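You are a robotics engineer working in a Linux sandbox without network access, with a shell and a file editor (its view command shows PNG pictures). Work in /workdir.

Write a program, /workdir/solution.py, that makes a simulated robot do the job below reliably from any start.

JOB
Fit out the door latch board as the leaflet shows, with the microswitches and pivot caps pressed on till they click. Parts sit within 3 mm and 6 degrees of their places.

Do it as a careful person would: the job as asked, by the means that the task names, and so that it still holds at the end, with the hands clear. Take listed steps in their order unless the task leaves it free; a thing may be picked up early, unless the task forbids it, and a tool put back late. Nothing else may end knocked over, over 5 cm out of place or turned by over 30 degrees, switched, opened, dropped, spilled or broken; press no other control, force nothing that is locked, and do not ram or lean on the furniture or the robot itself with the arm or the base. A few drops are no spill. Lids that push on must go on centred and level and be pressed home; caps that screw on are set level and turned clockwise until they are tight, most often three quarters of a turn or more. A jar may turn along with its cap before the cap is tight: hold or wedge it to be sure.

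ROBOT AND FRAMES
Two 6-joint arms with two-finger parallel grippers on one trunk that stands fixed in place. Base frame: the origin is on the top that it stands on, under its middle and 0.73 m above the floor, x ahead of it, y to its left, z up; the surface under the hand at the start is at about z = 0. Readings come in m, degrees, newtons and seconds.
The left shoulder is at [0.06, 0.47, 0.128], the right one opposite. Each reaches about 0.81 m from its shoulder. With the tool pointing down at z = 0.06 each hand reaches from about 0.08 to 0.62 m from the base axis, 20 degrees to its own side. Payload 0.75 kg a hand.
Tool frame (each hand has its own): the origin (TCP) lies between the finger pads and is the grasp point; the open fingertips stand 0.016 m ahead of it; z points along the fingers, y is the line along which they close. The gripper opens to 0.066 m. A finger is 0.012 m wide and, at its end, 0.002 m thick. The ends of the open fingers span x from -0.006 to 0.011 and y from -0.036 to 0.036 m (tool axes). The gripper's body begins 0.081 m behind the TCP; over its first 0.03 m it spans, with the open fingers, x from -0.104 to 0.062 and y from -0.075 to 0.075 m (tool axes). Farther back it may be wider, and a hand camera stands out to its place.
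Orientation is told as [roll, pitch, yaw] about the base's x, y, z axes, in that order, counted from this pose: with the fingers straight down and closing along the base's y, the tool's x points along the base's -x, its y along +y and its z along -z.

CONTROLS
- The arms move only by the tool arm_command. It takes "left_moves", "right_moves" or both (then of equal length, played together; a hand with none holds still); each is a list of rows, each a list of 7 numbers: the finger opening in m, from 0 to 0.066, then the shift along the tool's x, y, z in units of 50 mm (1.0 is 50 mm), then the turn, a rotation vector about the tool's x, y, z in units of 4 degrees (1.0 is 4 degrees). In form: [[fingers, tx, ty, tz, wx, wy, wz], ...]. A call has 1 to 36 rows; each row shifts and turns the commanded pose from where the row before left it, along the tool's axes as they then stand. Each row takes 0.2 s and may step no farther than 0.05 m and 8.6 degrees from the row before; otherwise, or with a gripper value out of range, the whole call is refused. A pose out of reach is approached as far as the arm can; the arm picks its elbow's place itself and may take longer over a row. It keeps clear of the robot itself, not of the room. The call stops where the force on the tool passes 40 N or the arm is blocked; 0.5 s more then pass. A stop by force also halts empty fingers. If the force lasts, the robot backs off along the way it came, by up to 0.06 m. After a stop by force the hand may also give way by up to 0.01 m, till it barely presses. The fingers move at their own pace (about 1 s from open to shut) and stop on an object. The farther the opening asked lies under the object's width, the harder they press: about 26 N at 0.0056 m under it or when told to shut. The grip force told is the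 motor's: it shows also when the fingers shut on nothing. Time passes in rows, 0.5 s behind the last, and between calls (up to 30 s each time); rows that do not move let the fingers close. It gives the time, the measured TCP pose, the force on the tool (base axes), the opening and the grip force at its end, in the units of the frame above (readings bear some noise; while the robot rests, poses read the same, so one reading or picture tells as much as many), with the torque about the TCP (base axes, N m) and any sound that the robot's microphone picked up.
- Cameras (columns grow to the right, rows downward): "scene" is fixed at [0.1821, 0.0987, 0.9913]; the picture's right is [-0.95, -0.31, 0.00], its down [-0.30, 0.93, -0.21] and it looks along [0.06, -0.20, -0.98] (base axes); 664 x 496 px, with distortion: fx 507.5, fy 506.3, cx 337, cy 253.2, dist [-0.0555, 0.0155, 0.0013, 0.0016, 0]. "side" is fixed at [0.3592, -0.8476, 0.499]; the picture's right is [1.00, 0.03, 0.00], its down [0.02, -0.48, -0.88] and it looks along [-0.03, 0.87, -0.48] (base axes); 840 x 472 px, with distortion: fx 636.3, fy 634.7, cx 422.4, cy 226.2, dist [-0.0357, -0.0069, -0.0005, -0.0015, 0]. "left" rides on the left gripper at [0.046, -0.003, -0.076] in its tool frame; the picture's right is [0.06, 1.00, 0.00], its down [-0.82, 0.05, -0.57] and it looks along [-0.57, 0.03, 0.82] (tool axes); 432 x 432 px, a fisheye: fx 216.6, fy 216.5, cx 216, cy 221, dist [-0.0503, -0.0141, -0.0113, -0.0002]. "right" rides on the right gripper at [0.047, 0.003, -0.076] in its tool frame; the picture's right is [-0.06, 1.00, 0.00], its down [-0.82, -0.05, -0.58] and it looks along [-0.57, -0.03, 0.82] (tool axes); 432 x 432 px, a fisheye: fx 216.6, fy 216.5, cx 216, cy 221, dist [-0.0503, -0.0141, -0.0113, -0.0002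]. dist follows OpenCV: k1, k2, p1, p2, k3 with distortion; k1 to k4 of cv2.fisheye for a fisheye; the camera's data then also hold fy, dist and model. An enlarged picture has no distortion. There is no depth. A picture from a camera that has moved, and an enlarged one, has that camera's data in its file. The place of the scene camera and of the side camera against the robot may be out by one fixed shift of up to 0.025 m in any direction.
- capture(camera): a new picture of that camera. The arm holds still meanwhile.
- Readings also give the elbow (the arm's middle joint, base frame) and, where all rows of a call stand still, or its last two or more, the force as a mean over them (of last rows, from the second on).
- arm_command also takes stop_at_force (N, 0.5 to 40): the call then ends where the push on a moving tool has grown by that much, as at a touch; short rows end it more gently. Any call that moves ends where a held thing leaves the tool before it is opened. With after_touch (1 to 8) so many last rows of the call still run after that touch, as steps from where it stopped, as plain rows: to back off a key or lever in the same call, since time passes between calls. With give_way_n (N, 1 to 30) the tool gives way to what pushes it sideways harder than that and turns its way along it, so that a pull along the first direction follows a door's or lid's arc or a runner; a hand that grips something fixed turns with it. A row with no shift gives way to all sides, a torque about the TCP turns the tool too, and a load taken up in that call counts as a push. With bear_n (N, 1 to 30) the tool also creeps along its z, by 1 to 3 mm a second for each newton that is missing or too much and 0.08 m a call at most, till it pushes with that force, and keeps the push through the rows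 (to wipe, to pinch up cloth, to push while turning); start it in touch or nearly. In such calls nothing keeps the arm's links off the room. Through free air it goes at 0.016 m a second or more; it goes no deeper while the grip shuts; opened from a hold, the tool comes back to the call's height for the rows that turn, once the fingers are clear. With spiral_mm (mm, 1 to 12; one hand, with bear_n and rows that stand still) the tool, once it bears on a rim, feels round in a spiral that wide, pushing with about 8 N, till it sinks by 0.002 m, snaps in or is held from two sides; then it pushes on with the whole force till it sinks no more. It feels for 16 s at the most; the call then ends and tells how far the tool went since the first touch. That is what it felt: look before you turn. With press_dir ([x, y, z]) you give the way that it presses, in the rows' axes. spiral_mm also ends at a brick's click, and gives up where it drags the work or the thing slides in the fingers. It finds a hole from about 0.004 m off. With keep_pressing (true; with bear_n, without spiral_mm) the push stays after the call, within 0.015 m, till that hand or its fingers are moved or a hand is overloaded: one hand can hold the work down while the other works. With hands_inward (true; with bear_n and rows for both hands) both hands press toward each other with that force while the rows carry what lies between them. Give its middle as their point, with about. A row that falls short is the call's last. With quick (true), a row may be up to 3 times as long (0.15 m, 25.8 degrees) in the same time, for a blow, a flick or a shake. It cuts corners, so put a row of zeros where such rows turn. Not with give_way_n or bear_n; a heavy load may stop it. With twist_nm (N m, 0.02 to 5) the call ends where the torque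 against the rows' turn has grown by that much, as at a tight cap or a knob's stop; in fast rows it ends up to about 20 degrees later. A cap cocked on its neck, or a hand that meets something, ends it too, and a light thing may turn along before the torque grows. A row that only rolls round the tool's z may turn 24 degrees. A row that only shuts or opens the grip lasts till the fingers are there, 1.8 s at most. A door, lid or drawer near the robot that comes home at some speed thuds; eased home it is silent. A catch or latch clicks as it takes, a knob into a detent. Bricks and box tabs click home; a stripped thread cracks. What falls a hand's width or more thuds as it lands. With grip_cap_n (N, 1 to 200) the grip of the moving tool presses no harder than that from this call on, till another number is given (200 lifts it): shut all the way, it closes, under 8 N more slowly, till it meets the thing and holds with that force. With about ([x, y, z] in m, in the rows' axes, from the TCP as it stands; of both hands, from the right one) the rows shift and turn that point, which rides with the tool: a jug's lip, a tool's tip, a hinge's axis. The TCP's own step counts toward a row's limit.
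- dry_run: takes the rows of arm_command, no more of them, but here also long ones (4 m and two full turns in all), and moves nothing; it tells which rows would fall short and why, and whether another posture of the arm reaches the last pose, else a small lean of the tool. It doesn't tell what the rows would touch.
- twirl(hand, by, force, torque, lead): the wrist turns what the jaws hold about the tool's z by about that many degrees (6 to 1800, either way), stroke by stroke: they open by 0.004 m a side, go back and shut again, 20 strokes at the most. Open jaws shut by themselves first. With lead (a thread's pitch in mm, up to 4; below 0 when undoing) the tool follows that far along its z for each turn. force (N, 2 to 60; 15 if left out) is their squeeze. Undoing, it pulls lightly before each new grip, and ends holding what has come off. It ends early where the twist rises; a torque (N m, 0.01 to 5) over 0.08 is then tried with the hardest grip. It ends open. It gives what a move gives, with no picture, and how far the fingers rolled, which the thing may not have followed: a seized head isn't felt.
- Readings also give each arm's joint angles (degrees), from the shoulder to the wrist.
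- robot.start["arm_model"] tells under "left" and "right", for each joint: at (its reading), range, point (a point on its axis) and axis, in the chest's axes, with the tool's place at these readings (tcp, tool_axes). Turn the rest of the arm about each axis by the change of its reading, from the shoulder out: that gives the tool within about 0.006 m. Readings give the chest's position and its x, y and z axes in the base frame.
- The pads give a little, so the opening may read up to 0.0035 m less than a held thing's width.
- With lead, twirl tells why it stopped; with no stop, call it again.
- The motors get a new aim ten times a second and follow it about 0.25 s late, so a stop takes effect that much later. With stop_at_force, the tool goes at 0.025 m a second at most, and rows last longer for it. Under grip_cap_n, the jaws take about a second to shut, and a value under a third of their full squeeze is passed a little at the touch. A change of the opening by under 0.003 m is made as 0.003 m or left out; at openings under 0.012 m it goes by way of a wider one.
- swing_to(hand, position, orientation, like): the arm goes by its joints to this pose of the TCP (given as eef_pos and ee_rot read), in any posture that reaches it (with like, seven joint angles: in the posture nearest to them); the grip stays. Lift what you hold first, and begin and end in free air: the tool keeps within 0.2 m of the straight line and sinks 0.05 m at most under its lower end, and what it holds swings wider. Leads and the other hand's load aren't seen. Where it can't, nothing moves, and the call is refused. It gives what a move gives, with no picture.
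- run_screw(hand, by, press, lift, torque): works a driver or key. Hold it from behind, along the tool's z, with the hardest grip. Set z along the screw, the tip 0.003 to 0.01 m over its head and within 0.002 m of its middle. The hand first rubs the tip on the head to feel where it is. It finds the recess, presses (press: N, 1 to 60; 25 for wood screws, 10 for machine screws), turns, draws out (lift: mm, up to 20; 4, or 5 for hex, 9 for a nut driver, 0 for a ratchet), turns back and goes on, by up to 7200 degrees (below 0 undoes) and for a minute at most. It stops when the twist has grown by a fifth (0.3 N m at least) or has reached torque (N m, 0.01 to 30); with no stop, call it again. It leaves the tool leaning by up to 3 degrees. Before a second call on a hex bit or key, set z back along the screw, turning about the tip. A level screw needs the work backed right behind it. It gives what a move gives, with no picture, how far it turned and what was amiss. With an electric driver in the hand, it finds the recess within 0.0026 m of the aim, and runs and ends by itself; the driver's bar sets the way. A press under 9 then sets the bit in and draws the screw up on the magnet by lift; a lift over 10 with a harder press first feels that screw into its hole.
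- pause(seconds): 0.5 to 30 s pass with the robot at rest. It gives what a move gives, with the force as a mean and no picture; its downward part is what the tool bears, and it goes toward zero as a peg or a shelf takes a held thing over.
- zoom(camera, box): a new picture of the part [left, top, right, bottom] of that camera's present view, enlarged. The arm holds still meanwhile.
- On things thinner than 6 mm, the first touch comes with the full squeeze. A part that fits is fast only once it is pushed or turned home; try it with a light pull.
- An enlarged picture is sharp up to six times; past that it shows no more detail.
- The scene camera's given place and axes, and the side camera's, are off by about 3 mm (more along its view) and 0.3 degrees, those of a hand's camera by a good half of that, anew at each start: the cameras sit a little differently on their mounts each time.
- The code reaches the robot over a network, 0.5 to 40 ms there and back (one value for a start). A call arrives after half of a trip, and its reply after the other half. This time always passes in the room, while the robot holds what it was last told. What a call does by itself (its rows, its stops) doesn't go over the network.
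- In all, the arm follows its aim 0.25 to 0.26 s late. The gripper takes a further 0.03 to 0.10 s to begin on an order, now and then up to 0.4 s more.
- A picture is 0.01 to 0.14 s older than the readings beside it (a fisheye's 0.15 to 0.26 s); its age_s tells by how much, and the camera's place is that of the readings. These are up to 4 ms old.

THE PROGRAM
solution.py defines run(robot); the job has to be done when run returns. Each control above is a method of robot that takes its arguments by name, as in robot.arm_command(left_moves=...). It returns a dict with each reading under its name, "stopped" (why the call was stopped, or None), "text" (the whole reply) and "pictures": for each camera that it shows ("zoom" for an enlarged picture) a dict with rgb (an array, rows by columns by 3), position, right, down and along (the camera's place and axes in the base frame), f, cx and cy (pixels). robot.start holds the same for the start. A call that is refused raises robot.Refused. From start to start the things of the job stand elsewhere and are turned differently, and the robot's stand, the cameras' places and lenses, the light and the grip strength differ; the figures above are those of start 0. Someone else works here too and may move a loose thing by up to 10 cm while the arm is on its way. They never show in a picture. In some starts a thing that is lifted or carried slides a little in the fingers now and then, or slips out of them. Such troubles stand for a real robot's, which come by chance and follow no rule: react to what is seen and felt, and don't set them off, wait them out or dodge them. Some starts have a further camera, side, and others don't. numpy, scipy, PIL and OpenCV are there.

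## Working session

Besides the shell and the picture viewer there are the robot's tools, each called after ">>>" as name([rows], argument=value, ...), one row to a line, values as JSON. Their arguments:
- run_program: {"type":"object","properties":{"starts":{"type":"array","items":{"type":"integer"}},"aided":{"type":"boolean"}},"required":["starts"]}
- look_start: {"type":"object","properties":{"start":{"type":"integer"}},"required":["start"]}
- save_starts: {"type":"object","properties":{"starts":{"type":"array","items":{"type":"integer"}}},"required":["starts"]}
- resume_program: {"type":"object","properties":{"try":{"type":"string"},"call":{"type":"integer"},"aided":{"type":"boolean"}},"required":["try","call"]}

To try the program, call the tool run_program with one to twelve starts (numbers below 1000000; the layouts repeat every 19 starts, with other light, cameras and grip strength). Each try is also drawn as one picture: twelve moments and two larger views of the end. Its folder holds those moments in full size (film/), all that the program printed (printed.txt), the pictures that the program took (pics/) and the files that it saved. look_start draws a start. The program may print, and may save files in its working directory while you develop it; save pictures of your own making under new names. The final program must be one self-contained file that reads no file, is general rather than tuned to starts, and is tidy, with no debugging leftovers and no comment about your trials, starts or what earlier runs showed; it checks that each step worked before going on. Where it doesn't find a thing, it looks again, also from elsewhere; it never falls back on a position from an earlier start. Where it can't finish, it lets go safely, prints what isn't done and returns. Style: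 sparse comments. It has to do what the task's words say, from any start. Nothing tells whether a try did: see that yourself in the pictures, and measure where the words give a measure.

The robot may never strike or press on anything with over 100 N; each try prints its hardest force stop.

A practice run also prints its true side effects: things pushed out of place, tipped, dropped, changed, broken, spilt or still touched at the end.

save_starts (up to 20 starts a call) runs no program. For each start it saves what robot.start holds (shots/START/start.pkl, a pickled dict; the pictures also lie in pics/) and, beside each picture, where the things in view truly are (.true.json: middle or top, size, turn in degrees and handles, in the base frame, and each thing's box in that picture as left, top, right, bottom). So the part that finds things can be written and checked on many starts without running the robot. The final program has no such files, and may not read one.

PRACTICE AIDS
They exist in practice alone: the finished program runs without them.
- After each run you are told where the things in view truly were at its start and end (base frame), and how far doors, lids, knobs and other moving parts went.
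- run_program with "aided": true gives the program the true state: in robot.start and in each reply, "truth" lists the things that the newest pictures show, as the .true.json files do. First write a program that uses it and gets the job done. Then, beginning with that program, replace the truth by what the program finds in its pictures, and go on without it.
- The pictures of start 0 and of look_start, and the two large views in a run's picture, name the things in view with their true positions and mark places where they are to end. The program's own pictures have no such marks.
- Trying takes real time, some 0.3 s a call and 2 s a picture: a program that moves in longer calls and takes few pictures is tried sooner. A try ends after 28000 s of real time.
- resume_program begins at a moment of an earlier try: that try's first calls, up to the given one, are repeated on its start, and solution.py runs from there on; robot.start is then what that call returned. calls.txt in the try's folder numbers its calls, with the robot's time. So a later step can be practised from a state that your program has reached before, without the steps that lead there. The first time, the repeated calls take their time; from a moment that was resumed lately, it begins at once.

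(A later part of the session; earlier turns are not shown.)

```bash
cd /workdir && cat src/a_geom.py src/b_models.py src/c_view.py src/d_table.py
```

```text
"""Fits out the door latch board: three microswitches, two latch levers, two pivot caps.

Lengths are in mm. Poses are 4 x 4 matrices. Parts and board are found by fitting their
edges to pictures; every fine move is judged in the hand camera's own frame.
"""
import collections
import copy
import functools
import itertools

import cv2
import numpy as np
from scipy.optimize import least_squares
from scipy.spatial import ConvexHull
from scipy.spatial.transform import Rotation

norm = np.linalg.norm
ALONG, ACROSS, UP = np.eye(3)
PIXEL_ORIGIN = -0.5
EDGE_CONTRAST = 8.0


# ---------------------------------------------------------------- poses

def pose(p=(0, 0, 0), R=None):
    T = np.eye(4)
    T[:3, 3] = p
    if R is not None:
        T[:3, :3] = R
    return T


def rot(degrees):
    return Rotation.from_rotvec(np.asarray(degrees, float), degrees=True).as_matrix()


def flat(x, y, z=0.0, yaw=0.0):
    return pose((x, y, z), rot([0, 0, yaw]))


def inv(T):
    return pose(-T[:3, :3].T @ T[:3, 3], T[:3, :3].T)


def raised(T, z):
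    return pose((0, 0, z)) @ T


def at_height(T, z):
    return raised(T, z - T[2, 3])


def on_table(T):
    return flat(*T[:2, 3], 0, yaw_of(T))


def nudge(d):
    return pose(d[:3], rot(d[3:]))


def twist(T):
    return np.r_[T[:3, 3], Rotation.from_matrix(T[:3, :3]).as_rotvec(degrees=True)]


def offset(A, B):
    """From pose A to pose B: shift and turn, along the outer axes."""
    return np.r_[B[:3, 3] - A[:3, 3], twist(B @ inv(A))[3:]]


def apply(T, X):
    return np.asarray(X, float) @ T[:3, :3].T + T[:3, 3]


def yaw_of(T):
    return np.degrees(np.arctan2(T[1, 0], T[0, 0]))


def tilt_of(T):
    return np.degrees(np.arccos(np.clip(T[2, 2], -1, 1)))


def wrap(degrees):
    return (degrees + 180) % 360 - 180


def swing(a, b):
    """The shortest turn that takes direction a to b."""
    return Rotation.align_vectors([b], [a])[0].as_matrix()


def unit(v):
    return v / (norm(v, axis=-1, keepdims=True) + 1e-12)


# ---------------------------------------------------------------- shapes

def box(x0, x1, y0, y1, z0, z1, r=0.0):
    if r == 0:
        return np.array(list(itertools.product((x0, x1), (y0, y1), (z0, z1))), float)
    arc = [(np.cos(a), np.sin(a)) for a in np.radians([0, 22.5, 45, 67.5, 90])]
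    octant = np.array([d for c, s in arc[:-1] for d in ((c, s, 0), (0, c, s), (s, 0, c))])
    signs = box(-1, 1, -1, 1, -1, 1)
    core = box(x0 + r, x1 - r, y0 + r, y1 - r, z0 + r, z1 - r)
    return (core[:, None] + r * signs[:, None] * octant).reshape(-1, 3)


def ring(x, y, z, r, n=32):
    a = np.arange(n) * 2 * np.pi / n
    return np.c_[x + r * np.cos(a), y + r * np.sin(a), np.full(n, float(z))]


def lathe(x, y, profile, n=32):
    return np.vstack([ring(x, y, z, r, n) for r, z in profile])


def slab(hx, hy, r, z0, z1):
    a = np.radians(np.linspace(0, 90, 6))
    corner = np.c_[hx - r + r * np.cos(a), hy - r + r * np.sin(a)]
    outline = np.vstack([corner * s for s in ((1, 1), (-1, 1), (-1, -1), (1, -1))])
    return np.vstack([np.c_[outline, np.full(len(outline), float(z))] for z in (z0, z1)])


class Shape:
    """Convex solids, and closed marks (outline, normal) on their faces."""

    def __init__(self, solids, marks=(), spacing=1.0):
        self.solids = solids
        self.vertices = np.vstack(list(solids) + [m for m, _ in marks])
        self.planes, edges, first = [], [], 0
        for k, V in enumerate(solids):
            hull = ConvexHull(V)
            self.planes.append(np.unique(hull.equations.round(5), axis=0))
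            normals = hull.equations[:, :3]
            for a, (corners, neighbours) in enumerate(zip(hull.simplices, hull.neighbors)):
                for c, b in enumerate(neighbours):
                    bend = normals[a] @ normals[b]
                    if a < b and bend < 0.9999:
                        i, j = np.delete(corners, c) + first
                        edges.append((i, j, k, bend < 0.88, *normals[a], *normals[b]))
            first += len(V)
        for outline, normal in marks:
            n = len(outline)
            edges += [(first + i, first + (i + 1) % n, -1, True, *normal, *normal) for i in range(n)]
            first += n
        edges = np.array(edges, float)
        ends = edges[:, :2].astype(int)
        length = norm(self.vertices[ends[:, 1]] - self.vertices[ends[:, 0]], axis=1)
        count = np.floor(length / spacing + (np.arange(len(ends)) * 0.618) % 1).astype(int)
        which = np.repeat(np.arange(len(ends)), count)
        self.ends = ends[which]
        self.along = np.concatenate([(np.arange(n) + 0.5) / n for n in count if n])[:, None]
        A, B = self.vertices[self.ends[:, 0]], self.vertices[self.ends[:, 1]]
        self.points, self.tangents = A + self.along * (B - A), unit(B - A)
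        self.owner, self.sharp = edges[which, 2].astype(int), edges[which, 3] > 0
        self.normals = edges[which, 4:].reshape(-1, 2, 3)
        self.faces = np.vstack(self.planes).astype(np.float32)
        self.first_faces = np.cumsum([0] + [len(planes) for planes in self.planes[:-1]])
        corners = np.vstack(solids)
        self.centre = (corners.min(0) + corners.max(0)) / 2
        self.radius = norm(corners - self.centre, axis=1).max()

    def hides(self, X, eye, owner=None, grow=-0.02):
        """Which of the points X a solid hides from the eye."""
        hidden = np.zeros(len(X), bool)
        ray = unit(eye - X)
        for k, (V, planes) in enumerate(zip(self.solids, self.planes)):
            middle = V.mean(0)
            near = norm(np.cross(middle - X, ray), axis=1) < norm(V - middle, axis=1).max() + abs(grow)
            near = np.flatnonzero(near & ~hidden & (True if owner is None else owner != k))
            out = X[near] @ planes[:, :3].T + planes[:, 3] - grow
            rate = ray[near] @ planes[:, :3].T
            t = -out / np.where(np.abs(rate) < 1e-9, 1e-9, rate)
            enter = np.where(rate < 0, t, 0).max(1, initial=0)
            leave = np.where(rate >= 0, t, np.inf).min(1, initial=np.inf)
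            hidden[near] = (leave > enter + 0.05) & (enter < norm(eye - X[near], axis=1))
        return hidden

    def distance(self, X):
        """How near points come, roughly; below 0 inside."""
        out = np.c_[X, np.ones(len(X))].astype(np.float32) @ self.faces.T
        return float(np.maximum.reduceat(out, self.first_faces, axis=1).min())

    @functools.lru_cache(64)
    def visible(self, *eye):
        eye = np.array(eye)
        facing = np.einsum('nij,nj->ni', self.normals, eye - self.points) > 0
        i = np.flatnonzero((facing[:, 0] != facing[:, 1]) | (self.sharp & facing[:, 0]))
        return i[~self.hides(self.points[i], eye, self.owner[i])]


# ---------------------------------------------------------------- the board and its parts

PLATE, PAD, PIN_TOP, POST_TOP, HUB = 17.0, 20.0, 27.3, 38.2, 14.0
SEATS = {'grey': flat(-78, 21, PAD), 'red': flat(12, -4, PAD, 90), 'blue': flat(84, 21, PAD)}
POSTS = ((-40, -14), (52, -14))
HOLES = ((11, 5), (-11, -5))
NOSES = (-46, 24)


def board_shape(spacing):
    solids = [box(-139, 139, -51, 51, 0, 13.8, 0.85), box(-117.6, 117.6, -38, 38, 13.8, PLATE),
              box(-117.6, 117.6, 36.25, 38, PLATE, 20)]
    solids += [box(a, b, -38, -35.65, PLATE, 26) for a, b in ((-117.6, -97.2), (-78.8, 72.8), (91.2, 117.6))]
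    catch = ((-18.05, PLATE), (-15.5, PLATE), (-15.5, 26.6), (-16.9, 30.2), (-18.05, 30.2))
    for seat in SEATS.values():
        T = pose((0, 0, -PAD)) @ seat
        solids.append(apply(T, box(-14.7, 14.7, -8.75, 8.75, PLATE, PAD)))
        solids.append(apply(T, [(x, y, z) for y in (-7, 7) for x, z in catch]))
        solids += [apply(T, lathe(x, y, [(1.45, PAD), (1.45, PIN_TOP - 1.4), (0.67, PIN_TOP)], 24)) for x, y in HOLES]
    solids += [lathe(x, y, [(2.92, PLATE), (2.92, POST_TOP - 1.2), (2.0, POST_TOP)]) for x, y in POSTS]
    solids += [lathe(x, y, [(1.78, PLATE), (1.78, 22.5), (0.72, 24)], 24) for x in (-68, 87) for y in (-21.2, -6.8)]
    screws = [(x, y, 13.8) for x in (-131, 131) for y in (-43, 43)] + [(-108, -22, PLATE), (108, -22, PLATE)]
    dome = np.radians([0, 25, 45, 65, 85])
    solids += [lathe(x, y, zip(3.8 * np.cos(dome), z + 2.4 * np.sin(dome)), 24) for x, y, z in screws]
    return Shape(solids, spacing=spacing)


def bore(x, y, height, r):
    return [(ring(x, y, 0, r, 24), -UP), (ring(x, y, height, r, 24), UP)]


def switch_shape(spacing):
    solids = [slab(15, 9, 1.75, 0, 11), box(-10, -6, -12, -8, 3.45, 7.55, 0.7)]
    solids += [box(14, 24.9, y - 0.4, y + 0.4, 2.45, 8.5) for y in (-5, 5)]
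    return Shape(solids, [mark for x, y in HOLES for mark in bore(x, y, 11, 1.75)], spacing)


def lever_shape(x0, x1, nose, spacing):
    solids = [lathe(0, 0, [(7.5, 0), (7.5, HUB - 0.6), (6.9, HUB)], 48), box(x0, x1, -4, 4, 0, 6.9, 0.7),
              box(nose - 4, nose + 4, 3, 20, 0, 9.9, 1.2)]
    return Shape(solids, bore(0, 0, HUB, 3.27), spacing)


def cap_shape(spacing):
    return Shape([lathe(0, 0, [(7.5, 0), (7.5, 10.3), (6.07, 11.95)], 48)], bore(0, 0, 0, 3.6)[:1], spacing)


BOARD = board_shape(1.5)
BOARD_TOP = Shape([box(-138.6, 138.6, -50.6, 50.6, 13.3, 13.8)], spacing=2)
SWITCH, CAP = switch_shape(0.6), cap_shape(0.5)
ORANGE, YELLOW = lever_shape(-54, -5, NOSES[0], 0.7), lever_shape(-25, 40, NOSES[1], 0.7)


# The hand's frame lies between the fingertips, z up along the fingers, the camera on its -x side.
FINGERTIPS = pose((3.4, 0, 16), np.diag([-1.0, 1, -1]))
PAD_MIDDLE = 1.5
HOUSING_GAP = 14.0


def finger(gap, length):
    tip = np.array([(5, 0, 0), (-5, 0, 0), (-5, 1.57, 0), (5, 1.57, 0)])
    taper = np.array([(0.36, 0.101, 1), (-0.18, 0.101, 1), (-0.18, 0.494, 1), (0.36, 0.494, 1)])
    return np.vstack([tip, tip + length * taper]) + (0, gap / 2 - 0.08, 0)


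def both_sides(*solids):
    return [V * (1, side, 1) for V in solids for side in (1, -1)]


def finger_ends(gap):
    return np.vstack(both_sides(box(-7.6, 9.4, gap / 2, gap / 2 + 3, 0, 0)[::2]))


@functools.lru_cache
def finger_skin(gap):
    """Points on the inner and outer faces of the fingers' lower part."""
    corners = np.vstack([finger(gap, length)[4:] for length in (0, 2, 4, 6, 9, 12, 16, 20, 25)])
    return np.vstack(both_sides(*(t * corners[::2] + (1 - t) * corners[1::2] for t in np.linspace(0, 1, 5))))


def jaws(gap):
    return both_sides(finger(gap, 80), box(-28, 12, 9, 38, 55, 88) + (0, gap / 2, 0))


HOUSING = Shape([box(-62, 110, -30, 30, 95, 170), box(-35, 35, -77, 77, 95, 170)], spacing=20).points


# ---------------------------------------------------------------- pictures and edge fitting

def tones(rgb):
    """Log hue (red and blue over green) and log brightness."""
    return np.log(rgb + 6) @ np.array([(1, 0, 1 / 3), (-1, -1, 1 / 3), (0, 1, 1 / 3)], np.float32)


def mat_tone(rgb):
    """The tone of the green mat among these pixels."""
    tone = tones(rgb.reshape(-1, 3))
    green = (tone[:, :2].mean(1) < -0.1) & (tone[:, :2].max(1) < 0.03)
    return np.median(tone[green] if green.sum() > 20 else tone, axis=0)


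class View:
    """A picture with its camera's data. lens is a wide view of the same camera, which gives the colour cast."""

    def __init__(self, picture, lens=None):
        self.rgb = np.asarray(picture['rgb'])
        self.h, self.w = self.rgb.shape[:2]
        u, _, vt = np.linalg.svd(np.array([picture[k] for k in ('right', 'down', 'along')], float).T)
        self.T = pose(1000 * np.asarray(picture['position'], float), u @ vt)
        self.f = np.array([picture['f'], picture.get('fy', picture['f'])], float)
        self.c = np.array([picture['cx'], picture['cy']], float) + PIXEL_ORIGIN
        self.dist = picture.get('dist')
        self.fisheye = picture.get('model') == 'fisheye'
        self.image = cv2.GaussianBlur(self.rgb.astype(np.float32), (0, 0), 0.7)
        self.blocked = np.zeros((self.h, self.w), bool)
        self.mat_hue = lens.mat_hue if lens else mat_tone(self.image)[:2]

    def hue(self, rgb):
        return tones(rgb)[..., :2] - self.mat_hue

    def project(self, X):
        """Pixels of points given in the camera's frame."""
        X = np.atleast_2d(X)
        if self.fisheye:
            r = np.hypot(X[:, 0], X[:, 1]) + 1e-9
            a = np.minimum(np.arctan2(r, X[:, 2]), 1.25)
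            bent = a * (1 + sum(k * a ** (2 * i + 2) for i, k in enumerate(self.dist)))
            return X[:, :2] * (bent / r)[:, None] * self.f + self.c
        x, y = (X[:, :2] / np.maximum(X[:, 2:], 1e-3)).T
        if self.dist is not None:
            k1, k2, p1, p2, k3 = self.dist
            r2 = np.minimum(x * x + y * y, 1.5)
            g = 1 + r2 * (k1 + r2 * (k2 + r2 * k3))
            x, y = (x * g + 2 * p1 * x * y + p2 * (r2 + 2 * x * x),
                    y * g + 2 * p2 * x * y + p1 * (r2 + 2 * y * y))
        return np.c_[x, y] * self.f + self.c

    def inside(self, uv, margin=3):
        ok = (uv >= margin).all(1) & (uv < (self.w - 1 - margin, self.h - 1 - margin)).all(1)
        if self.fisheye:
            ok &= norm(uv - (self.w / 2, self.h / 2), axis=1) < self.w / 2 - 10
        return ok

    def clear(self, uv, margin=3):
        ok = self.inside(uv, margin)
        x, y = np.rint(uv[ok]).astype(int).T
        ok[ok] = ~self.blocked[y, x]
        return ok

    def block(self, solids, T, margin):
        """Marks what convex solids, posed at T in the camera's frame, cover."""
        mask = np.zeros((self.h, self.w), np.uint8)
        t = np.linspace(0, 1, 12)[:, None, None, None]
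        for V in solids:
            X = apply(T, (t * V[:, None] + (1 - t) * V).reshape(-1, 3))
            uv = np.clip(self.project(X[X[:, 2] > 3]), -9000, 9000)
            cv2.fillConvexPoly(mask, cv2.convexHull(np.rint(uv).astype(np.int32)), 1)
        self.blocked |= cv2.dilate(mask, np.ones((2 * margin + 1,) * 2, np.uint8)) > 0

    def sample(self, uv, image=None):
        image = self.image if image is None else image
        grid = uv.reshape(len(uv), -1, 2).astype(np.float32)
        out = cv2.remap(image, grid[..., 0], grid[..., 1], cv2.INTER_LINEAR, borderMode=cv2.BORDER_REPLICATE)
        return out.reshape(uv.shape[:-1] + image.shape[2:])

    def outline(self, shape, T, others=()):
        """Visible edge points of a shape posed at T in the camera's frame: index, pixel, normal."""
        i = shape.visible(*inv(T)[:3, 3].round(3))
        X = apply(T, shape.points[i])
        uv = self.project(X)
        step = self.project(X + 0.05 * shape.tangents[i] @ T[:3, :3].T) - uv
        ok = self.clear(uv) & (X[:, 2] > 5) & (norm(step, axis=1) > 0.015 * self.f[0] / norm(X, axis=1))
        for other, To, grow in others:
            ok[ok] = ~other.hides(apply(inv(To), X[ok]), inv(To)[:3, 3], grow=grow)
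        return i[ok], uv[ok], unit(step[ok])[:, ::-1] * (1, -1)

    def edges(self, uv, normal, reach):
        """Places and strengths of the colour steps along each normal."""
        s = np.arange(-reach - 1.5, reach + 1.6, 0.5)
        side = np.array([-1.0, 0.0, 1.0])[:, None] * (normal[:, ::-1] * (1, -1))[:, None, None]
        line = self.sample(uv[:, None, None] + s[:, None, None] * normal[:, None, None] + side).mean(2)
        g = norm(line[:, 4:] - line[:, :-4], axis=2) / np.sqrt(line[:, 2:-2].mean(2) / 128 + 0.1)
        a, b, c = g[:, :-2], g[:, 1:-1], g[:, 2:]
        peak = (b > a) & (b >= c)
        shifts = s[3:-3] + 0.25 * (a - c) / np.where(peak, a - 2 * b + c, -1)
        return shifts, np.where(peak, b, 0)


def match(shifts, strength, now, width):
    """The likeliest edge for each model point: its place, and a weight."""
    firm = strength ** 2 / (strength ** 2 + EDGE_CONTRAST ** 2)
    score = firm * np.sqrt(strength) / (1 + ((shifts - now[:, None]) / width) ** 2)
    best = (np.arange(len(shifts)), score.argmax(1))
    return shifts[best], firm[best]


class Fit:
    def __init__(self, T, quality=0.0, count=0, information=None):
        self.T, self.quality, self.count, self.information = T, quality, count, information


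def best_of(fits):
    return max(fits, key=lambda fit: fit.quality)


def fit_shape(shape, views, T, spread, reaches=(8, 5, 3, 2), others=(), prior=None):
    """Refines the pose T of a shape in pictures taken from one place.

    spread tells how far T (or prior) may be out, along and about the shape's own axes.
    """
    prior = T if prior is None else prior
    stiff = np.diag(1 / np.asarray(spread, float) ** 2)
    H = stiff
    for reach in reaches:
        found = []
        for view in views:
            i, uv, normal = view.outline(shape, T, others)
            if len(i):
                found.append((view, shape.points[i], uv, normal, *view.edges(uv, normal, reach)))
        if not found:
            return Fit(T)
        for width in np.geomspace(reach / 2, max(reach / 5, 0.6), 4):
            H, b, good, count = stiff.copy(), -stiff @ twist(inv(prior) @ T), 0.0, 0
            for view, P, uv, normal, shifts, strength in found:
                def shift(d):
                    return ((view.project(apply(T @ nudge(d), P)) - uv) * normal).sum(1)
                now = shift(np.zeros(6))
                J = np.array([shift(d) - now for d in 0.01 * np.eye(6)]).T / 0.01
                hit, firm = match(shifts, strength, now, width)
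                miss = hit - now
                weight = firm / (1 + (miss / width) ** 2) ** 2 / (3 * width) ** 2
                H += J.T @ (J * weight[:, None])
                b += J.T @ (weight * miss)
                good += (firm * (np.abs(miss) < 1.2)).sum()
                count += len(P)
            T = T @ nudge(np.linalg.solve(H, b))
    return Fit(T, good / count, count, H - stiff)


def search_shape(shape, view, starts, span, others=(), keep=3):
    """Slides each start pose over the picture by up to span pixels; gives the best as (score, pose)."""
    cell = max(1.0, span / 20)
    small = cv2.resize(cv2.GaussianBlur(view.image, (0, 0), 0.5 * cell), None, fx=1 / cell, fy=1 / cell)
    gx, gy = (cv2.Sobel(small, cv2.CV_32F, *d) / 4 for d in ((1, 0), (0, 1)))
    light = np.sqrt(small.mean(2) / 128 + 0.1)
    n = int(span / cell)
    maps = []
    for a in np.arange(12) * np.pi / 12:
        g = norm(gx * np.cos(a) + gy * np.sin(a), axis=2) / light
        across = norm(gy * np.cos(a) - gx * np.sin(a), axis=2) / light
        g = np.maximum(g - 1.5 * across, 0)
        maps.append(np.pad(g / (g + 2 * EDGE_CONTRAST), n + 2).astype(np.float32))
    windows = np.lib.stride_tricks.sliding_window_view(np.array(maps), (2 * n + 1, 2 * n + 1), (1, 2))
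    results = []
    for T in starts:
        i, uv, normal = view.outline(shape, T, others)
        if len(i) < 12:
            continue
        some = slice(None, None, len(i) // 400 + 1)
        x, y = np.rint((uv[some] + 0.5) / cell + 1.5).astype(int).T
        k = np.rint(np.arctan2(normal[some, 1], normal[some, 0]) * 12 / np.pi).astype(int) % 12
        score = windows[k, y, x].mean(0)
        dy, dx = np.array(np.unravel_index(score.argmax(), score.shape)) - n
        X = apply(T, shape.points[i].mean(0))
        J = np.array([view.project(apply(pose(R=rot(w)), X))[0] for w in np.eye(3)]) - view.project(X)
        results.append((score.max(), pose(R=rot(np.linalg.pinv(J.T) @ (cell * dx, cell * dy))) @ T))
    return sorted(results, key=lambda r: -r[0])[:keep]


def spun(T, centre, angles):
    """T turned about the line of sight to a point of the shape."""
    return [pose(R=rot(a * unit(apply(T, centre)))) @ T for a in angles]


# ---------------------------------------------------------------- the table seen from above

def mat_view(view):
    """The view with nothing in it but the mat's borders."""
    bare = view.hue(view.image).mean(2) < 0.11
    plain = copy.copy(view)
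    plain.image = np.dstack([cv2.GaussianBlur(160 - 100 * bare.astype(np.float32), (0, 0), 1.0)] * 3)
    return plain


class Plan:
    """A picture laid flat on the table: one cell for every `cell` mm, rows along x."""

    def __init__(self, view, T, area, cell, z=7.0):
        self.origin, self.cell = np.array([area[0], area[2]], float), cell
        x, y = np.meshgrid(np.arange(area[0], area[1], cell), np.arange(area[2], area[3], cell), indexing='ij')
        X = apply(inv(T), np.c_[x.ravel(), y.ravel(), np.full(x.size, z)])
        uv = view.project(X)
        self.seen = (view.clear(uv, 1) & (X[:, 2] > 0.3 * norm(X, axis=1))).reshape(x.shape)
        rgb = view.sample(uv.reshape(x.shape + (2,)))
        tone = tones(rgb) - mat_tone(rgb[self.seen])
        self.hue, self.light = tone[..., :2], tone[..., 2]
        self.mat = self.seen & (norm(self.hue, axis=2) < 0.13) & (self.light > -0.75) & (self.light < 0.4)

    def place(self, cells):
        return self.origin + self.cell * np.asarray(cells, float)

    def covered(self, T, hx, hy):
        """The cells under a rectangle posed at T."""
        X = np.abs((self.place(np.dstack(np.indices(self.seen.shape))) - T[:2, 3]) @ T[:2, :2])
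        return (X[..., 0] < hx) & (X[..., 1] < hy)


def board_guess(plan):
    """Where a bright slab of the board's size lies in the bare mat."""
    white = (~plan.mat & plan.seen & (plan.light > 0.25)).astype(np.float32)
    mat = plan.mat.astype(np.float32)
    n = int(175 / plan.cell)
    x, y = np.mgrid[-n:n + 1, -n:n + 1] * plan.cell
    best = (-1, None)
    for yaw in range(-180, 0, 3):
        c, s = np.cos(np.radians(yaw)), np.sin(np.radians(yaw))
        u, v = np.abs(c * x + s * y), np.abs(c * y - s * x)
        masks = ((u < 118) & (v < 37), (u < 140) & (v < 50), (u < 160) & (v < 70) & ((u > 146) | (v > 56)))
        score = sum(cv2.filter2D(layer, -1, (m / m.sum()).astype(np.float32), borderType=cv2.BORDER_CONSTANT)
                    for layer, m in zip((white, plan.seen - mat, mat), masks))
        if score.max() > best[0]:
            best = (score.max(), flat(*plan.place(np.unravel_index(score.argmax(), score.shape)), 0, yaw))
    return best[1]
```

```bash
cd /workdir && cat src/e_arm.py src/f_parts.py
```

```text
# ---------------------------------------------------------------- arms

class Setback(Exception):
    """A step didn't work out."""


def frame_round(lens, X, half):
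    """The box to enlarge round a point given in the camera's frame."""
    half = min(half, lens.w / 2) * np.array([1, lens.h / lens.w])
    middle = np.clip(lens.project(X)[0], half, (lens.w, lens.h) - half)
    return [int(round(v)) for v in np.r_[middle - half, middle + half]]


class Arm:
    """One arm. q holds its joint readings, aim the joints it is told, trim what the readings are out by."""

    JOINTS = [0, 1, 3, 4, 5, 6]
    TRIM_SPREAD = np.array([15, 15, 2, 1.3, 1.2, 1, 3, 2, 2, 1, 1, 1, 0.3, 0.3, 0.3])

    def __init__(self, robot, side):
        self.robot, self.side = robot, side
        model, chest = robot.start['arm_model'][side], robot.start['chest position']
        self.zero, self.limits = (np.array(model[key])[self.JOINTS] for key in ('at', 'range'))
        self.axes = unit(np.array(model['axis'])[self.JOINTS])
        self.pivots = 1000 * (np.array(model['point'])[self.JOINTS] + chest)
        self.flange = pose(1000 * np.add(model['tcp'], chest),
                           Rotation.from_matrix(np.array(model['tool_axes']).T).as_matrix())
        self.trim, self.clicked = np.zeros(15), False
        self.load = self.held = self.grasp = None
        self.read(robot.start)
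        self.aim, self.opening = self.q.copy(), 66.0
        self.lens = View(robot.start['pictures'][side])
        self.mount = inv(self.hand()) @ self.lens.T
        self.rest = flat(self.pivots[0, 0] + 140, 0.915 * self.pivots[0, 1], 235)

    def tool(self, q):
        """The tool's pose as it would read, and its Jacobian (per degree)."""
        T, axes, pivots = np.eye(4), [], []
        for R, axis, pivot in zip(rot(self.axes * (q - self.zero)[:, None]), self.axes, self.pivots):
            axes.append(T[:3, :3] @ axis)
            pivots.append(apply(T, pivot))
            T = T @ pose(pivot - R @ pivot, R)
        T = T @ self.flange
        return T, np.vstack([np.radians(np.cross(axes, T[:3, 3] - pivots)).T, np.transpose(axes)])

    def hand(self, q=None, trim=None):
        q, trim = self.q if q is None else q, self.trim if trim is None else trim
        return pose(trim[:3]) @ self.tool(q + trim[3:9])[0] @ FINGERTIPS @ nudge(trim[9:])

    def eye(self):
        return self.hand() @ self.mount

    def solve(self, H, near=None):
        """Joint readings that put the hand at H with elbow and wrist bent, or None."""
        goal = pose(-self.trim[:3]) @ H @ inv(FINGERTIPS @ nudge(self.trim[9:]))
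        q = np.array([45.0, 20, 80, 0, 80, 0]) if near is None else near + self.trim[3:9]
        for _ in range(40):
            T, J = self.tool(q)
            error = offset(T, goal)
            if np.abs(error).max() < 1e-3:
                q = wrap(q - self.trim[3:9])
                inside = (q > self.limits[:, 0] + 2).all() and (q < self.limits[:, 1] - 2).all()
                return q if inside and q[2] > 15 and q[4] > 12 else None
            step = np.linalg.solve(J.T @ J + 1e-4 * np.eye(6), J.T @ error)
            q = q + step * min(1, 20 / np.abs(step[:5]).max())
        return None

    def within_reach(self, H):
        """H, drawn in toward the shoulder as far as needed."""
        inward = unit((self.pivots[0] - H[:3, 3]) * (1, 1, 0))
        for by in range(0, 60, 3):
            q = self.solve(pose(by * inward) @ H)
            if q is not None and q[2] > 22:
                return pose(by * inward) @ H
        raise Setback('out of reach')

    def read(self, reply):
        reading = {key[len(self.side) + 1:]: value for key, value in reply.items() if key.startswith(self.side + '_')}
        R = Rotation.from_euler('xyz', reading['ee_rot'], degrees=True).as_matrix() @ FINGERTIPS[:3, :3]
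        q = np.array(reading['joint angles'])[self.JOINTS]
        T, J = self.tool(q)
        weight = np.array([10, 10, 10, 25, 25, 25])
        error = offset(T, pose(1000 * np.array(reading['eef_pos']), R))
        self.q = q + np.linalg.lstsq(np.vstack([J * weight[:, None], 30 * np.eye(6)]),
                                     np.r_[error * weight, np.zeros(6)], rcond=None)[0]
        self.gap, self.force = 1000 * reading['finger_gap'], np.array(reading['ft_force'])
        self.reply = reply
        return self.listen(reply)

    def listen(self, reply):
        sounds = [line for line in reply['text'].splitlines() if line.startswith('heard')]
        self.clicked |= any('snap' in line or 'click' in line for line in sounds)
        if sounds: print('   ', remarks(reply), reply.get('t'))  #DEV
        return reply

    def play(self, path, opening=None, **options):
        """Runs through joint aims, a row each. Tells whether it got to the end."""
        self.opening = self.opening if opening is None else min(opening, 66)
        for first in range(0, len(path), 36):
            aims = path[first:first + 36]
            poses = [self.tool(q)[0] for q in [self.aim] + aims]
            rows = [[self.opening / 1000] + (twist(inv(A) @ B) / (50, 50, 50, 4, 4, 4)).tolist()
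                    for A, B in zip(poses, poses[1:])]
            reply = self.read(self.robot.arm_command(**{self.side + '_moves': rows}, **options))
            if reply['stopped'] or 'out of reach' in reply['text']:
                print('   stop:', reply['stopped'], '|', remarks(reply), reply['t'])  #DEV
                self.aim = self.q.copy()
                return False
            self.aim = aims[-1]
            LOG.append((self.side, self.aim, self.q, self.force, reply[self.side + '_ft_torque'], reply['t']))  #DEV
        return True

    def run(self, path, opening=None):
        if path is None:
            raise Setback('out of reach')
        through = self.play(path + path[-1:], opening)
        if self.load and self.gap < 0.55 * self.grasp.width:
            raise Setback('it slipped out of the fingers')
        if not through:
            raise Setback('the arm was stopped')

    def grip(self, opening):
        self.play([self.aim] * 3, opening)

    def wait(self, seconds):
        return self.read(self.robot.pause(seconds=seconds))

    def line(self, A, B, qa, pace):
        """Joint steps along a straight line from A to B, or None."""
        qb = self.solve(B)
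        if qb is None:
            return None
        turn = (qb - qa) @ self.tool(qa)[1][5]
        turn += wrap(yaw_of(B) - yaw_of(A) - turn)
        lean = twist(inv(flat(0, 0, 0, turn) @ A) @ B)[3:]
        n = int(np.ceil(max(norm(B[:3, 3] - A[:3, 3]) / pace, (abs(turn) + norm(lean)) / 7, 1)))
        path = [qa]
        for t in np.arange(1, n + 1) / n:
            q = self.solve(pose((1 - t) * A[:3, 3] + t * B[:3, 3], rot([0, 0, t * turn]) @ A[:3, :3] @ rot(t * lean)), path[-1])
            if q is None or np.abs(q - path[-1]).max() > 60:
                return None
            path.append(q)
        return path[1:]

    def move(self, H, opening=None, pace=25):
        """Tells the hand straight to H; it comes to rest some mm off."""
        self.run(self.line(self.hand(self.aim), H, self.aim, pace), opening)

    def shift(self, H, pace=8, opening=None):
        """Moves the aim by as much as the hand is short of H."""
        path = self.line(self.hand(), H, self.q, pace)
        self.run(path and [q + self.aim - self.q for q in path], opening)

    def settle(self, H, across=1.5, height=1.5, angle=1.0, tries=6):
        """Works the soft joints up to H."""
        for _ in range(tries):
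            miss = offset(self.hand(), H)
            if norm(miss[:2]) < across and abs(miss[2]) < height and np.abs(miss[3:]).max() < angle:
                return True
            self.shift(H)
        return False

    def relax(self):
        """Takes the push off what the hand touches."""
        q = self.solve(raised(self.hand(), 2), self.q)
        q = self.q if q is None else q
        self.play([self.aim + t * (q - self.aim) for t in (0.34, 0.67, 1)])

    def anchor(self):
        """Tells the arm its present aim outright, since stops leave it uncertain."""
        T = self.tool(self.aim)[0]
        angles = Rotation.from_matrix(T[:3, :3] @ FINGERTIPS[:3, :3]).as_euler('xyz', degrees=True)
        self.read(self.robot.swing_to(hand=self.side, position=(T[:3, 3] / 1000).tolist(), orientation=angles.tolist(),
                                      like=np.insert(self.q, 2, 0).tolist()))

    def look(self, X=None, half=None):
        """A picture, whole or enlarged round a point of the hand's frame, with the fingers blocked out."""
        if X is None:
            view = View(self.listen(self.robot.capture(camera=self.side))['pictures'][self.side], self.lens)
        else:
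            corners = frame_round(self.lens, apply(inv(self.mount), X), half)
            view = View(self.listen(self.robot.zoom(camera=self.side, box=corners))['pictures']['zoom'], self.lens)
        view.block(jaws(self.gap), inv(self.mount), 3 if X is None else 5)
        return view

    def look_about(self, X=None, half=None):
        """As look, with the point given in the room."""
        return self.look() if X is None else self.look(apply(inv(self.hand()), X), half)

    def find_fingers(self):
        """Places the camera against the open fingertips."""
        views = [self.look(), self.look((0, 0, 8), 95)]
        shape, told = Shape(both_sides(finger(self.gap, 35)), spacing=0.7), inv(self.mount)
        spread = (5, 5, 5, 0.15, 0.15, 0.15)
        for view in views:
            view.blocked[:] = False
        fit = best_of(fit_shape(shape, views[:1], pose(d) @ told, spread, (14, 10, 7, 5, 3), prior=told)
                      for d in itertools.product((-3.5, 0, 3.5), (-3.5, 0, 3.5), (-6, 0, 6)))
        fit = fit_shape(shape, views, fit.T, spread, (5, 3, 2), prior=told)
        print('   fingers', round(fit.quality, 2), twist(inv(told) @ fit.T).round(1))  #DEV
        if fit.quality > 0.48:
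            self.mount = inv(fit.T)
        return fit.quality > 0.48

    def learn(self, board, sightings):
        """Fits the trim to joint readings, each with the board's fit in the camera. Gives how badly each agrees."""
        poses, scales = [], []
        for _, fit in sightings:
            H, *near = (board @ inv(self.mount @ fit.T @ nudge(d)) for d in np.vstack([np.zeros(6), 0.01 * np.eye(6)]))
            J = np.array([offset(H, other) for other in near]).T / 0.01
            doubt = 4 * J @ np.linalg.inv(fit.information + 1e-3 * np.eye(6)) @ J.T + np.diag([0.35] * 3 + [0.12] * 3) ** 2
            poses.append(H)
            scales.append(np.linalg.inv(np.linalg.cholesky(doubt)))

        def misses(trim):
            return np.array([S @ offset(self.hand(q, trim), H) for (q, _), H, S in zip(sightings, poses, scales)])

        self.trim = np.zeros(15)
        for tolerance in (1e3, 30, 10, 4, 2, 2, 2):
            now = misses(self.trim)
            weight = np.repeat(1 / np.sqrt(1 + (now ** 2).mean(1) / tolerance ** 2), 6)
            J = np.array([(misses(self.trim + d) - now).ravel() for d in 1e-3 * np.eye(15)]).T / 1e-3
            self.trim = self.trim - np.linalg.lstsq(np.vstack([J * weight[:, None], np.diag(1 / self.TRIM_SPREAD)]),
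                                                    np.r_[now.ravel() * weight, self.trim / self.TRIM_SPREAD], rcond=None)[0]
        return np.sqrt((misses(self.trim) ** 2).mean(1))


# ---------------------------------------------------------------- parts

HUES = {'grey': (0.2, 0.15), 'red': (0.9, 0.05), 'blue': (0.05, 0.5), 'orange': (0.76, -0.36),
        'yellow': (0.32, -0.7), 'mat': (0, 0)}
TINTS = {'grey': (0.19, 0.14, 0.04), 'red': (0.72, 0.07, 0), 'blue': (0.07, 0.4, 0), 'orange': (0.48, -0.16, 0),
         'yellow': (0.2, -0.33, 0.06), 'black': (0.14, 0.06, -0.23)}


Grasp = collections.namedtuple('Grasp', 'hold middle line width opening')


class Part:
    """goal is its pose on the board, place its pose in the room, grip the fingertips' point on it.

    For a part that has fallen, pinches are the places (middle, line, width) to take it by, and rests
    the sides that may be up when it is laid down, by the quarter turns from there to upright.
    """

    def __init__(self, name, colour, shape, goal, nose=None):
        self.name, self.colour, self.shape, self.goal = name, colour, shape, goal
        self.place, self.trail, self.failed_holds = None, [], []
        self.threaded = self.fitted = self.disturbed = False
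        if shape is SWITCH:
            self.width, self.grip, self.height, self.entry = 18, (4, 0, 4), 11, PIN_TOP - PAD
            self.core = box(-6, 6, -5, 5, 3, 8)
            self.pinches = [((x, 0, 5.5), ACROSS, 18) for x in (6, 10)] + [((x, 0, 5.5), UP, 11) for x in (0, 8, -8)]
            self.rests = [[UP], [ALONG], [ACROSS, -ACROSS, -UP]]
        elif shape is CAP:
            self.width, self.grip, self.height, self.entry = 15, (0, 0, 4.5), 12, POST_TOP - PLATE - HUB
            self.core = box(-3.5, 3.5, -3.5, 3.5, 5, 9)
            self.pinches = [((0, 0, 5.5), line, 15) for line in ring(0, 0, 0, 1, 24)[:12]] + [((0, 0, 6), UP, 12)]
            self.rests = [[UP], list(ring(0, 0, 0, 1, 72)), [-UP]]
        else:
            self.width, self.grip, self.height, self.entry = 15, (0, 0, 5), HUB, POST_TOP - PLATE
            self.core = np.vstack([box(-22, -14, -1, 1, 3.5, 3.5), ring(0, 0, 9, 5.2, 6), ring(nose, 12, 6, 1, 3)])
            self.pinches = [((0, 0, 7), ACROSS, 15), ((0, 0, 7), UP, HUB), ((0, 0, 13), ALONG, 15),
                            ((-18, 0, 3.5), ACROSS, 8), ((nose, 14, 5), ALONG, 8)]
            self.rests = [[UP], [ACROSS], [-UP]]
        self.turns = range(0, 360, 30) if shape is CAP else (0, 180)
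        self.opening, self.clicks = self.width + 14, shape in (SWITCH, CAP)

    def middle(self):
        return apply(self.place, self.shape.centre)

    def lies_flat(self):
        return tilt_of(self.place) < 1e-3

    def hold(self, turn, lean=(0, 0, 0), aside=0):
        """The hand's pose in the part's frame, with the open fingertips clear of the table."""
        H = pose(self.grip, rot(lean)) @ flat(0, 0, 0, turn) @ pose((-PAD_MIDDLE, aside, 0))
        return raised(H, max(1.5 - apply(H, finger_ends(self.opening))[:, 2].min(), 0))

    def grasp(self, hold):
        return Grasp(hold, self.grip, unit(hold[:3, 1] * (1, 1, 0)), self.width, self.opening)

    def grasps_as_fallen(self, place):
        """Ways to take it if it lies so, the cheapest first; those that bring it nearer to upright are far cheaper."""
        up, ways = place[2, :3], []
        for (middle, line, width), sign, pitch in itertools.product(self.pinches, (1, -1), range(-52, 37, 4)):
            if abs(up @ line) > 0.75:
                continue
            z = unit(up - (up @ line) * line)
            frame = pose(middle, np.c_[np.cross(sign * line, z), sign * line, z] @ rot([0, pitch, 0]))
            square = frame @ pose((-PAD_MIDDLE, 0, 0))
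            if self.shape.distance(apply(square, finger_skin(width + 2))) < 0.5:
                continue
            _, turns_left = self.landing(inv(square), width, (0, 6))
            for roll, ahead, (aside, play) in itertools.product((0, 12, -12, 24, -24), (0, 3, -3), ((0, 13), (4, 13), (-4, 13), (0, 7))):
                hold = frame @ pose(R=rot([roll, 0, 0])) @ pose((ahead - PAD_MIDDLE, aside, -1.5))
                cost = 20 * turns_left + tilt_of(place @ hold) / 20 + abs(roll) / 6 + (abs(ahead) + abs(aside) + 13 - play) / 3
                ways.append((cost + 8 / width, Grasp(hold, middle, sign * line, width, width + play)))
        return sorted(ways, key=lambda way: way[0])

    def shallowness(self, hold):
        """What speaks against a hold in which a finger bites too high."""
        middle = apply(inv(hold), self.grip)[1]
        bite = self.height - apply(hold, [(0, middle + side * self.width / 2, 0) for side in (1, -1)])[:, 2].max()
        return max(4 - bite, 0) ** 2

    def misgiving(self, hold):
        """What speaks against a hold that is like one that failed."""
        apart = [norm(apply(hold, (PAD_MIDDLE, 0, 20)) - apply(H, (PAD_MIDDLE, 0, 20))) + 16 * norm(np.cross(hold[:3, 1], H[:3, 1]))
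                 for H in self.failed_holds]
        return sum(8 * max(1 - d / 6, 0) for d in apart)

    def landing(self, held, gap, tilts=(0, 5, 10, 14)):
        """How near to upright the hand can lay it down: its pose over the origin, and the quarter turns then left."""
        lowest = np.vstack([apply(held, self.shape.vertices), finger_skin(round(gap))])
        for turns_left, sides in enumerate(self.rests + [[held[2, :3]]]):
            up = held[:3, :3] @ max(sides, key=lambda side: held[2, :3] @ side)
            for tilt in tilts:
                eased = rot(tilt * unit(np.cross(up, UP))) @ up
                floor = (lowest @ eased).min()
                if (HOUSING @ eased).min() - floor > HOUSING_GAP:
                    T = pose(R=swing(eased @ held[:3, :3], UP))
                    return pose((*-apply(T, self.shape.centre)[:2], eased @ held[:3, 3] - floor)) @ T, turns_left

    def settled(self, place):
        """How it comes to rest when it is let go on the table."""
        side = max(itertools.chain(*self.rests), key=lambda side: place[2, :3] @ side)
        if place[2, :3] @ side < 0.85:
            return place
        T = pose(apply(place, self.shape.centre), swing(place[:3, :3] @ side, UP) @ place[:3, :3]) @ pose(-self.shape.centre)
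        return on_table(T) if tilt_of(T) < 1 else raised(T, -apply(T, self.shape.vertices)[:, 2].min())

    def looks_right(self, view, T):
        """Whether the picture has the part's colour where it would be; a cap is also darker than the board."""
        uv = view.project(apply(T, self.core))
        if not view.clear(uv).any():
            return False
        rgb = np.median(view.sample(uv[view.clear(uv)]), axis=0)
        if self.shape is CAP:
            uv = view.project(ring(*apply(T, self.shape.centre), 13))
            around = view.sample(uv)
            pale = around[view.clear(uv) & (view.hue(around).mean(1) > 0.11)].mean(1)
            if len(pale) > 20 and rgb.mean() > 0.85 * np.percentile(pale, 75):
                return False
        return min(HUES, key=lambda name: norm(view.hue(rgb) - HUES[name])) == self.colour


def parts_in_order():
    parts = [Part(f'{colour} microswitch', colour, SWITCH, seat) for colour, seat in SEATS.items()]
    parts += [Part(f'{colour} latch lever', colour, shape, flat(*post, PLATE), nose)
              for colour, shape, post, nose in zip(('orange', 'yellow'), (ORANGE, YELLOW), POSTS, NOSES)]
    return parts + [Part(f'{which} pivot cap', 'grey', CAP, flat(*post, PLATE + HUB))
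                    for which, post in zip(('first', 'second'), POSTS)]


def blobs(plan, part):
    """Middles of the patches that stand out on all sides and have the part's colour, likeliest first."""
    size = part.shape.radius / plan.cell
    colour = np.dstack([plan.hue, 0.35 * plan.light, plan.mat | ~plan.seen]).astype(np.float32)
    colour = cv2.GaussianBlur(colour, (0, 0), min(size / 5, 4 / plan.cell))
    n, (h, w) = int(size + 7 / plan.cell), plan.seen.shape
    padded = np.pad(colour, ((n, n), (n, n), (0, 0)), 'edge')
    around = np.array([padded[i:i + h, j:j + w] for i, j in np.rint(ring(n, n, 0, n, 24)[:, :2]).astype(int)])
    colour, tint = colour[..., :3], np.array(TINTS['black' if part.shape is CAP else part.colour])
    change = norm(around[..., :3] - colour, axis=3)
    stands_out = np.minimum(np.maximum(change[:12], change[12:]).min(0) / (norm(colour, axis=2) + 0.03), 1)
    likeness = np.exp(4 * (unit(colour) @ unit(tint) - 1) - np.log(norm(colour, axis=2) / norm(tint) + 1e-3) ** 2)
    score = (plan.seen * stands_out * likeness * (0.3 + 0.7 * around[..., 3].mean(0))).astype(np.float32)
    spread = cv2.GaussianBlur(score, (0, 0), size / 3)
    score = cv2.dilate(score, np.ones((n | 1, n | 1), np.uint8))
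    peaks = np.argwhere((spread >= cv2.dilate(spread, np.ones((n | 1, n | 1), np.uint8))) & (score > 0.25))
    return plan.place(peaks[np.argsort(-(score + spread)[tuple(peaks.T)])])


def fit_lying(part, view, eye, guess, span, any_way=False, slack=1.0):
    """Fits a part that lies flat, near a guess, in a view from the camera pose eye."""
    centre = pose(part.shape.centre * (1, 1, 0))
    turns = [0] if part.shape is CAP else range(0, 360, 8) if any_way else (-6, 0, 6, 174, 180, 186)
    starts = [inv(eye) @ guess @ centre @ flat(0, 0, 0, turn) @ inv(centre) for turn in turns]
    fits = []
    for _, T in search_shape(part.shape, view, starts, span * view.f[0] / norm(starts[0][:3, 3]), keep=4):
        ray = eye[:3, :3] @ T[:3, 3]
        level = inv(eye) @ flat(*(eye[:3, 3] + ray * (guess[2, 3] - eye[2, 3]) / ray[2]), yaw_of(eye @ T))
        spread = (8, 8, 1.5 * slack, 0.15 * slack, 0.15 * slack, 0.01 if part.shape is CAP else 8)
        fits.append(fit_shape(part.shape, [view], level, spread, (10, 7, 5, 3, 2)))
    return best_of(fits + [Fit(starts[0])])


def fit_freely(part, view, starts, others, slack):
    """Of the fits from these starts, the one that explains the most edges; the part's colour counts too."""
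    spread = slack * np.array([2, 2, 2, 3, 3, 0.01 if part.shape is CAP else 3])
    fits = [fit_shape(part.shape, [view], T, spread, (10, 7, 5, 5, 3, 2), others) for T in starts]
    return max(fits, key=lambda fit: fit.count * (fit.quality - 0.4) * (1 if part.looks_right(view, fit.T) else 0.5),
               default=Fit(np.eye(4)))


def fit_fallen(part, view, X, span, others):
    """Fits a part that may lie any way up, near the point X of the camera's frame."""
    shape, centre = part.shape, pose(part.shape.centre)
    height = np.linspace(-0.99, 0.99, 130)
    sides = rot(np.outer(137.5 * np.arange(130), UP)) @ ALONG * np.sqrt(1 - height[:, None] ** 2) + np.outer(height, UP)
    if shape is CAP:
        sides = rot(np.outer(range(0, 181, 10), ACROSS)) @ UP
    found = []
    for side in sides:
        T = pose(X, swing(side, -X)) @ inv(centre)
        for score, T in search_shape(shape, view, spun(T, shape.centre, range(0, 360, 9)), span * view.f[0] / norm(X), keep=40):
            if part.looks_right(view, T):
                found.append((score * len(view.outline(shape, T)[0]) ** 0.3, T))
                break
    fit = fit_freely(part, view, [T for _, T in sorted(found, key=lambda r: -r[0])[:30]], others, 4)
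    return fit_freely(part, view, [fit.T @ centre @ pose(R=rot(turn)) @ inv(centre) for turn in 180 * np.eye(4, 3)], others, 4)
```

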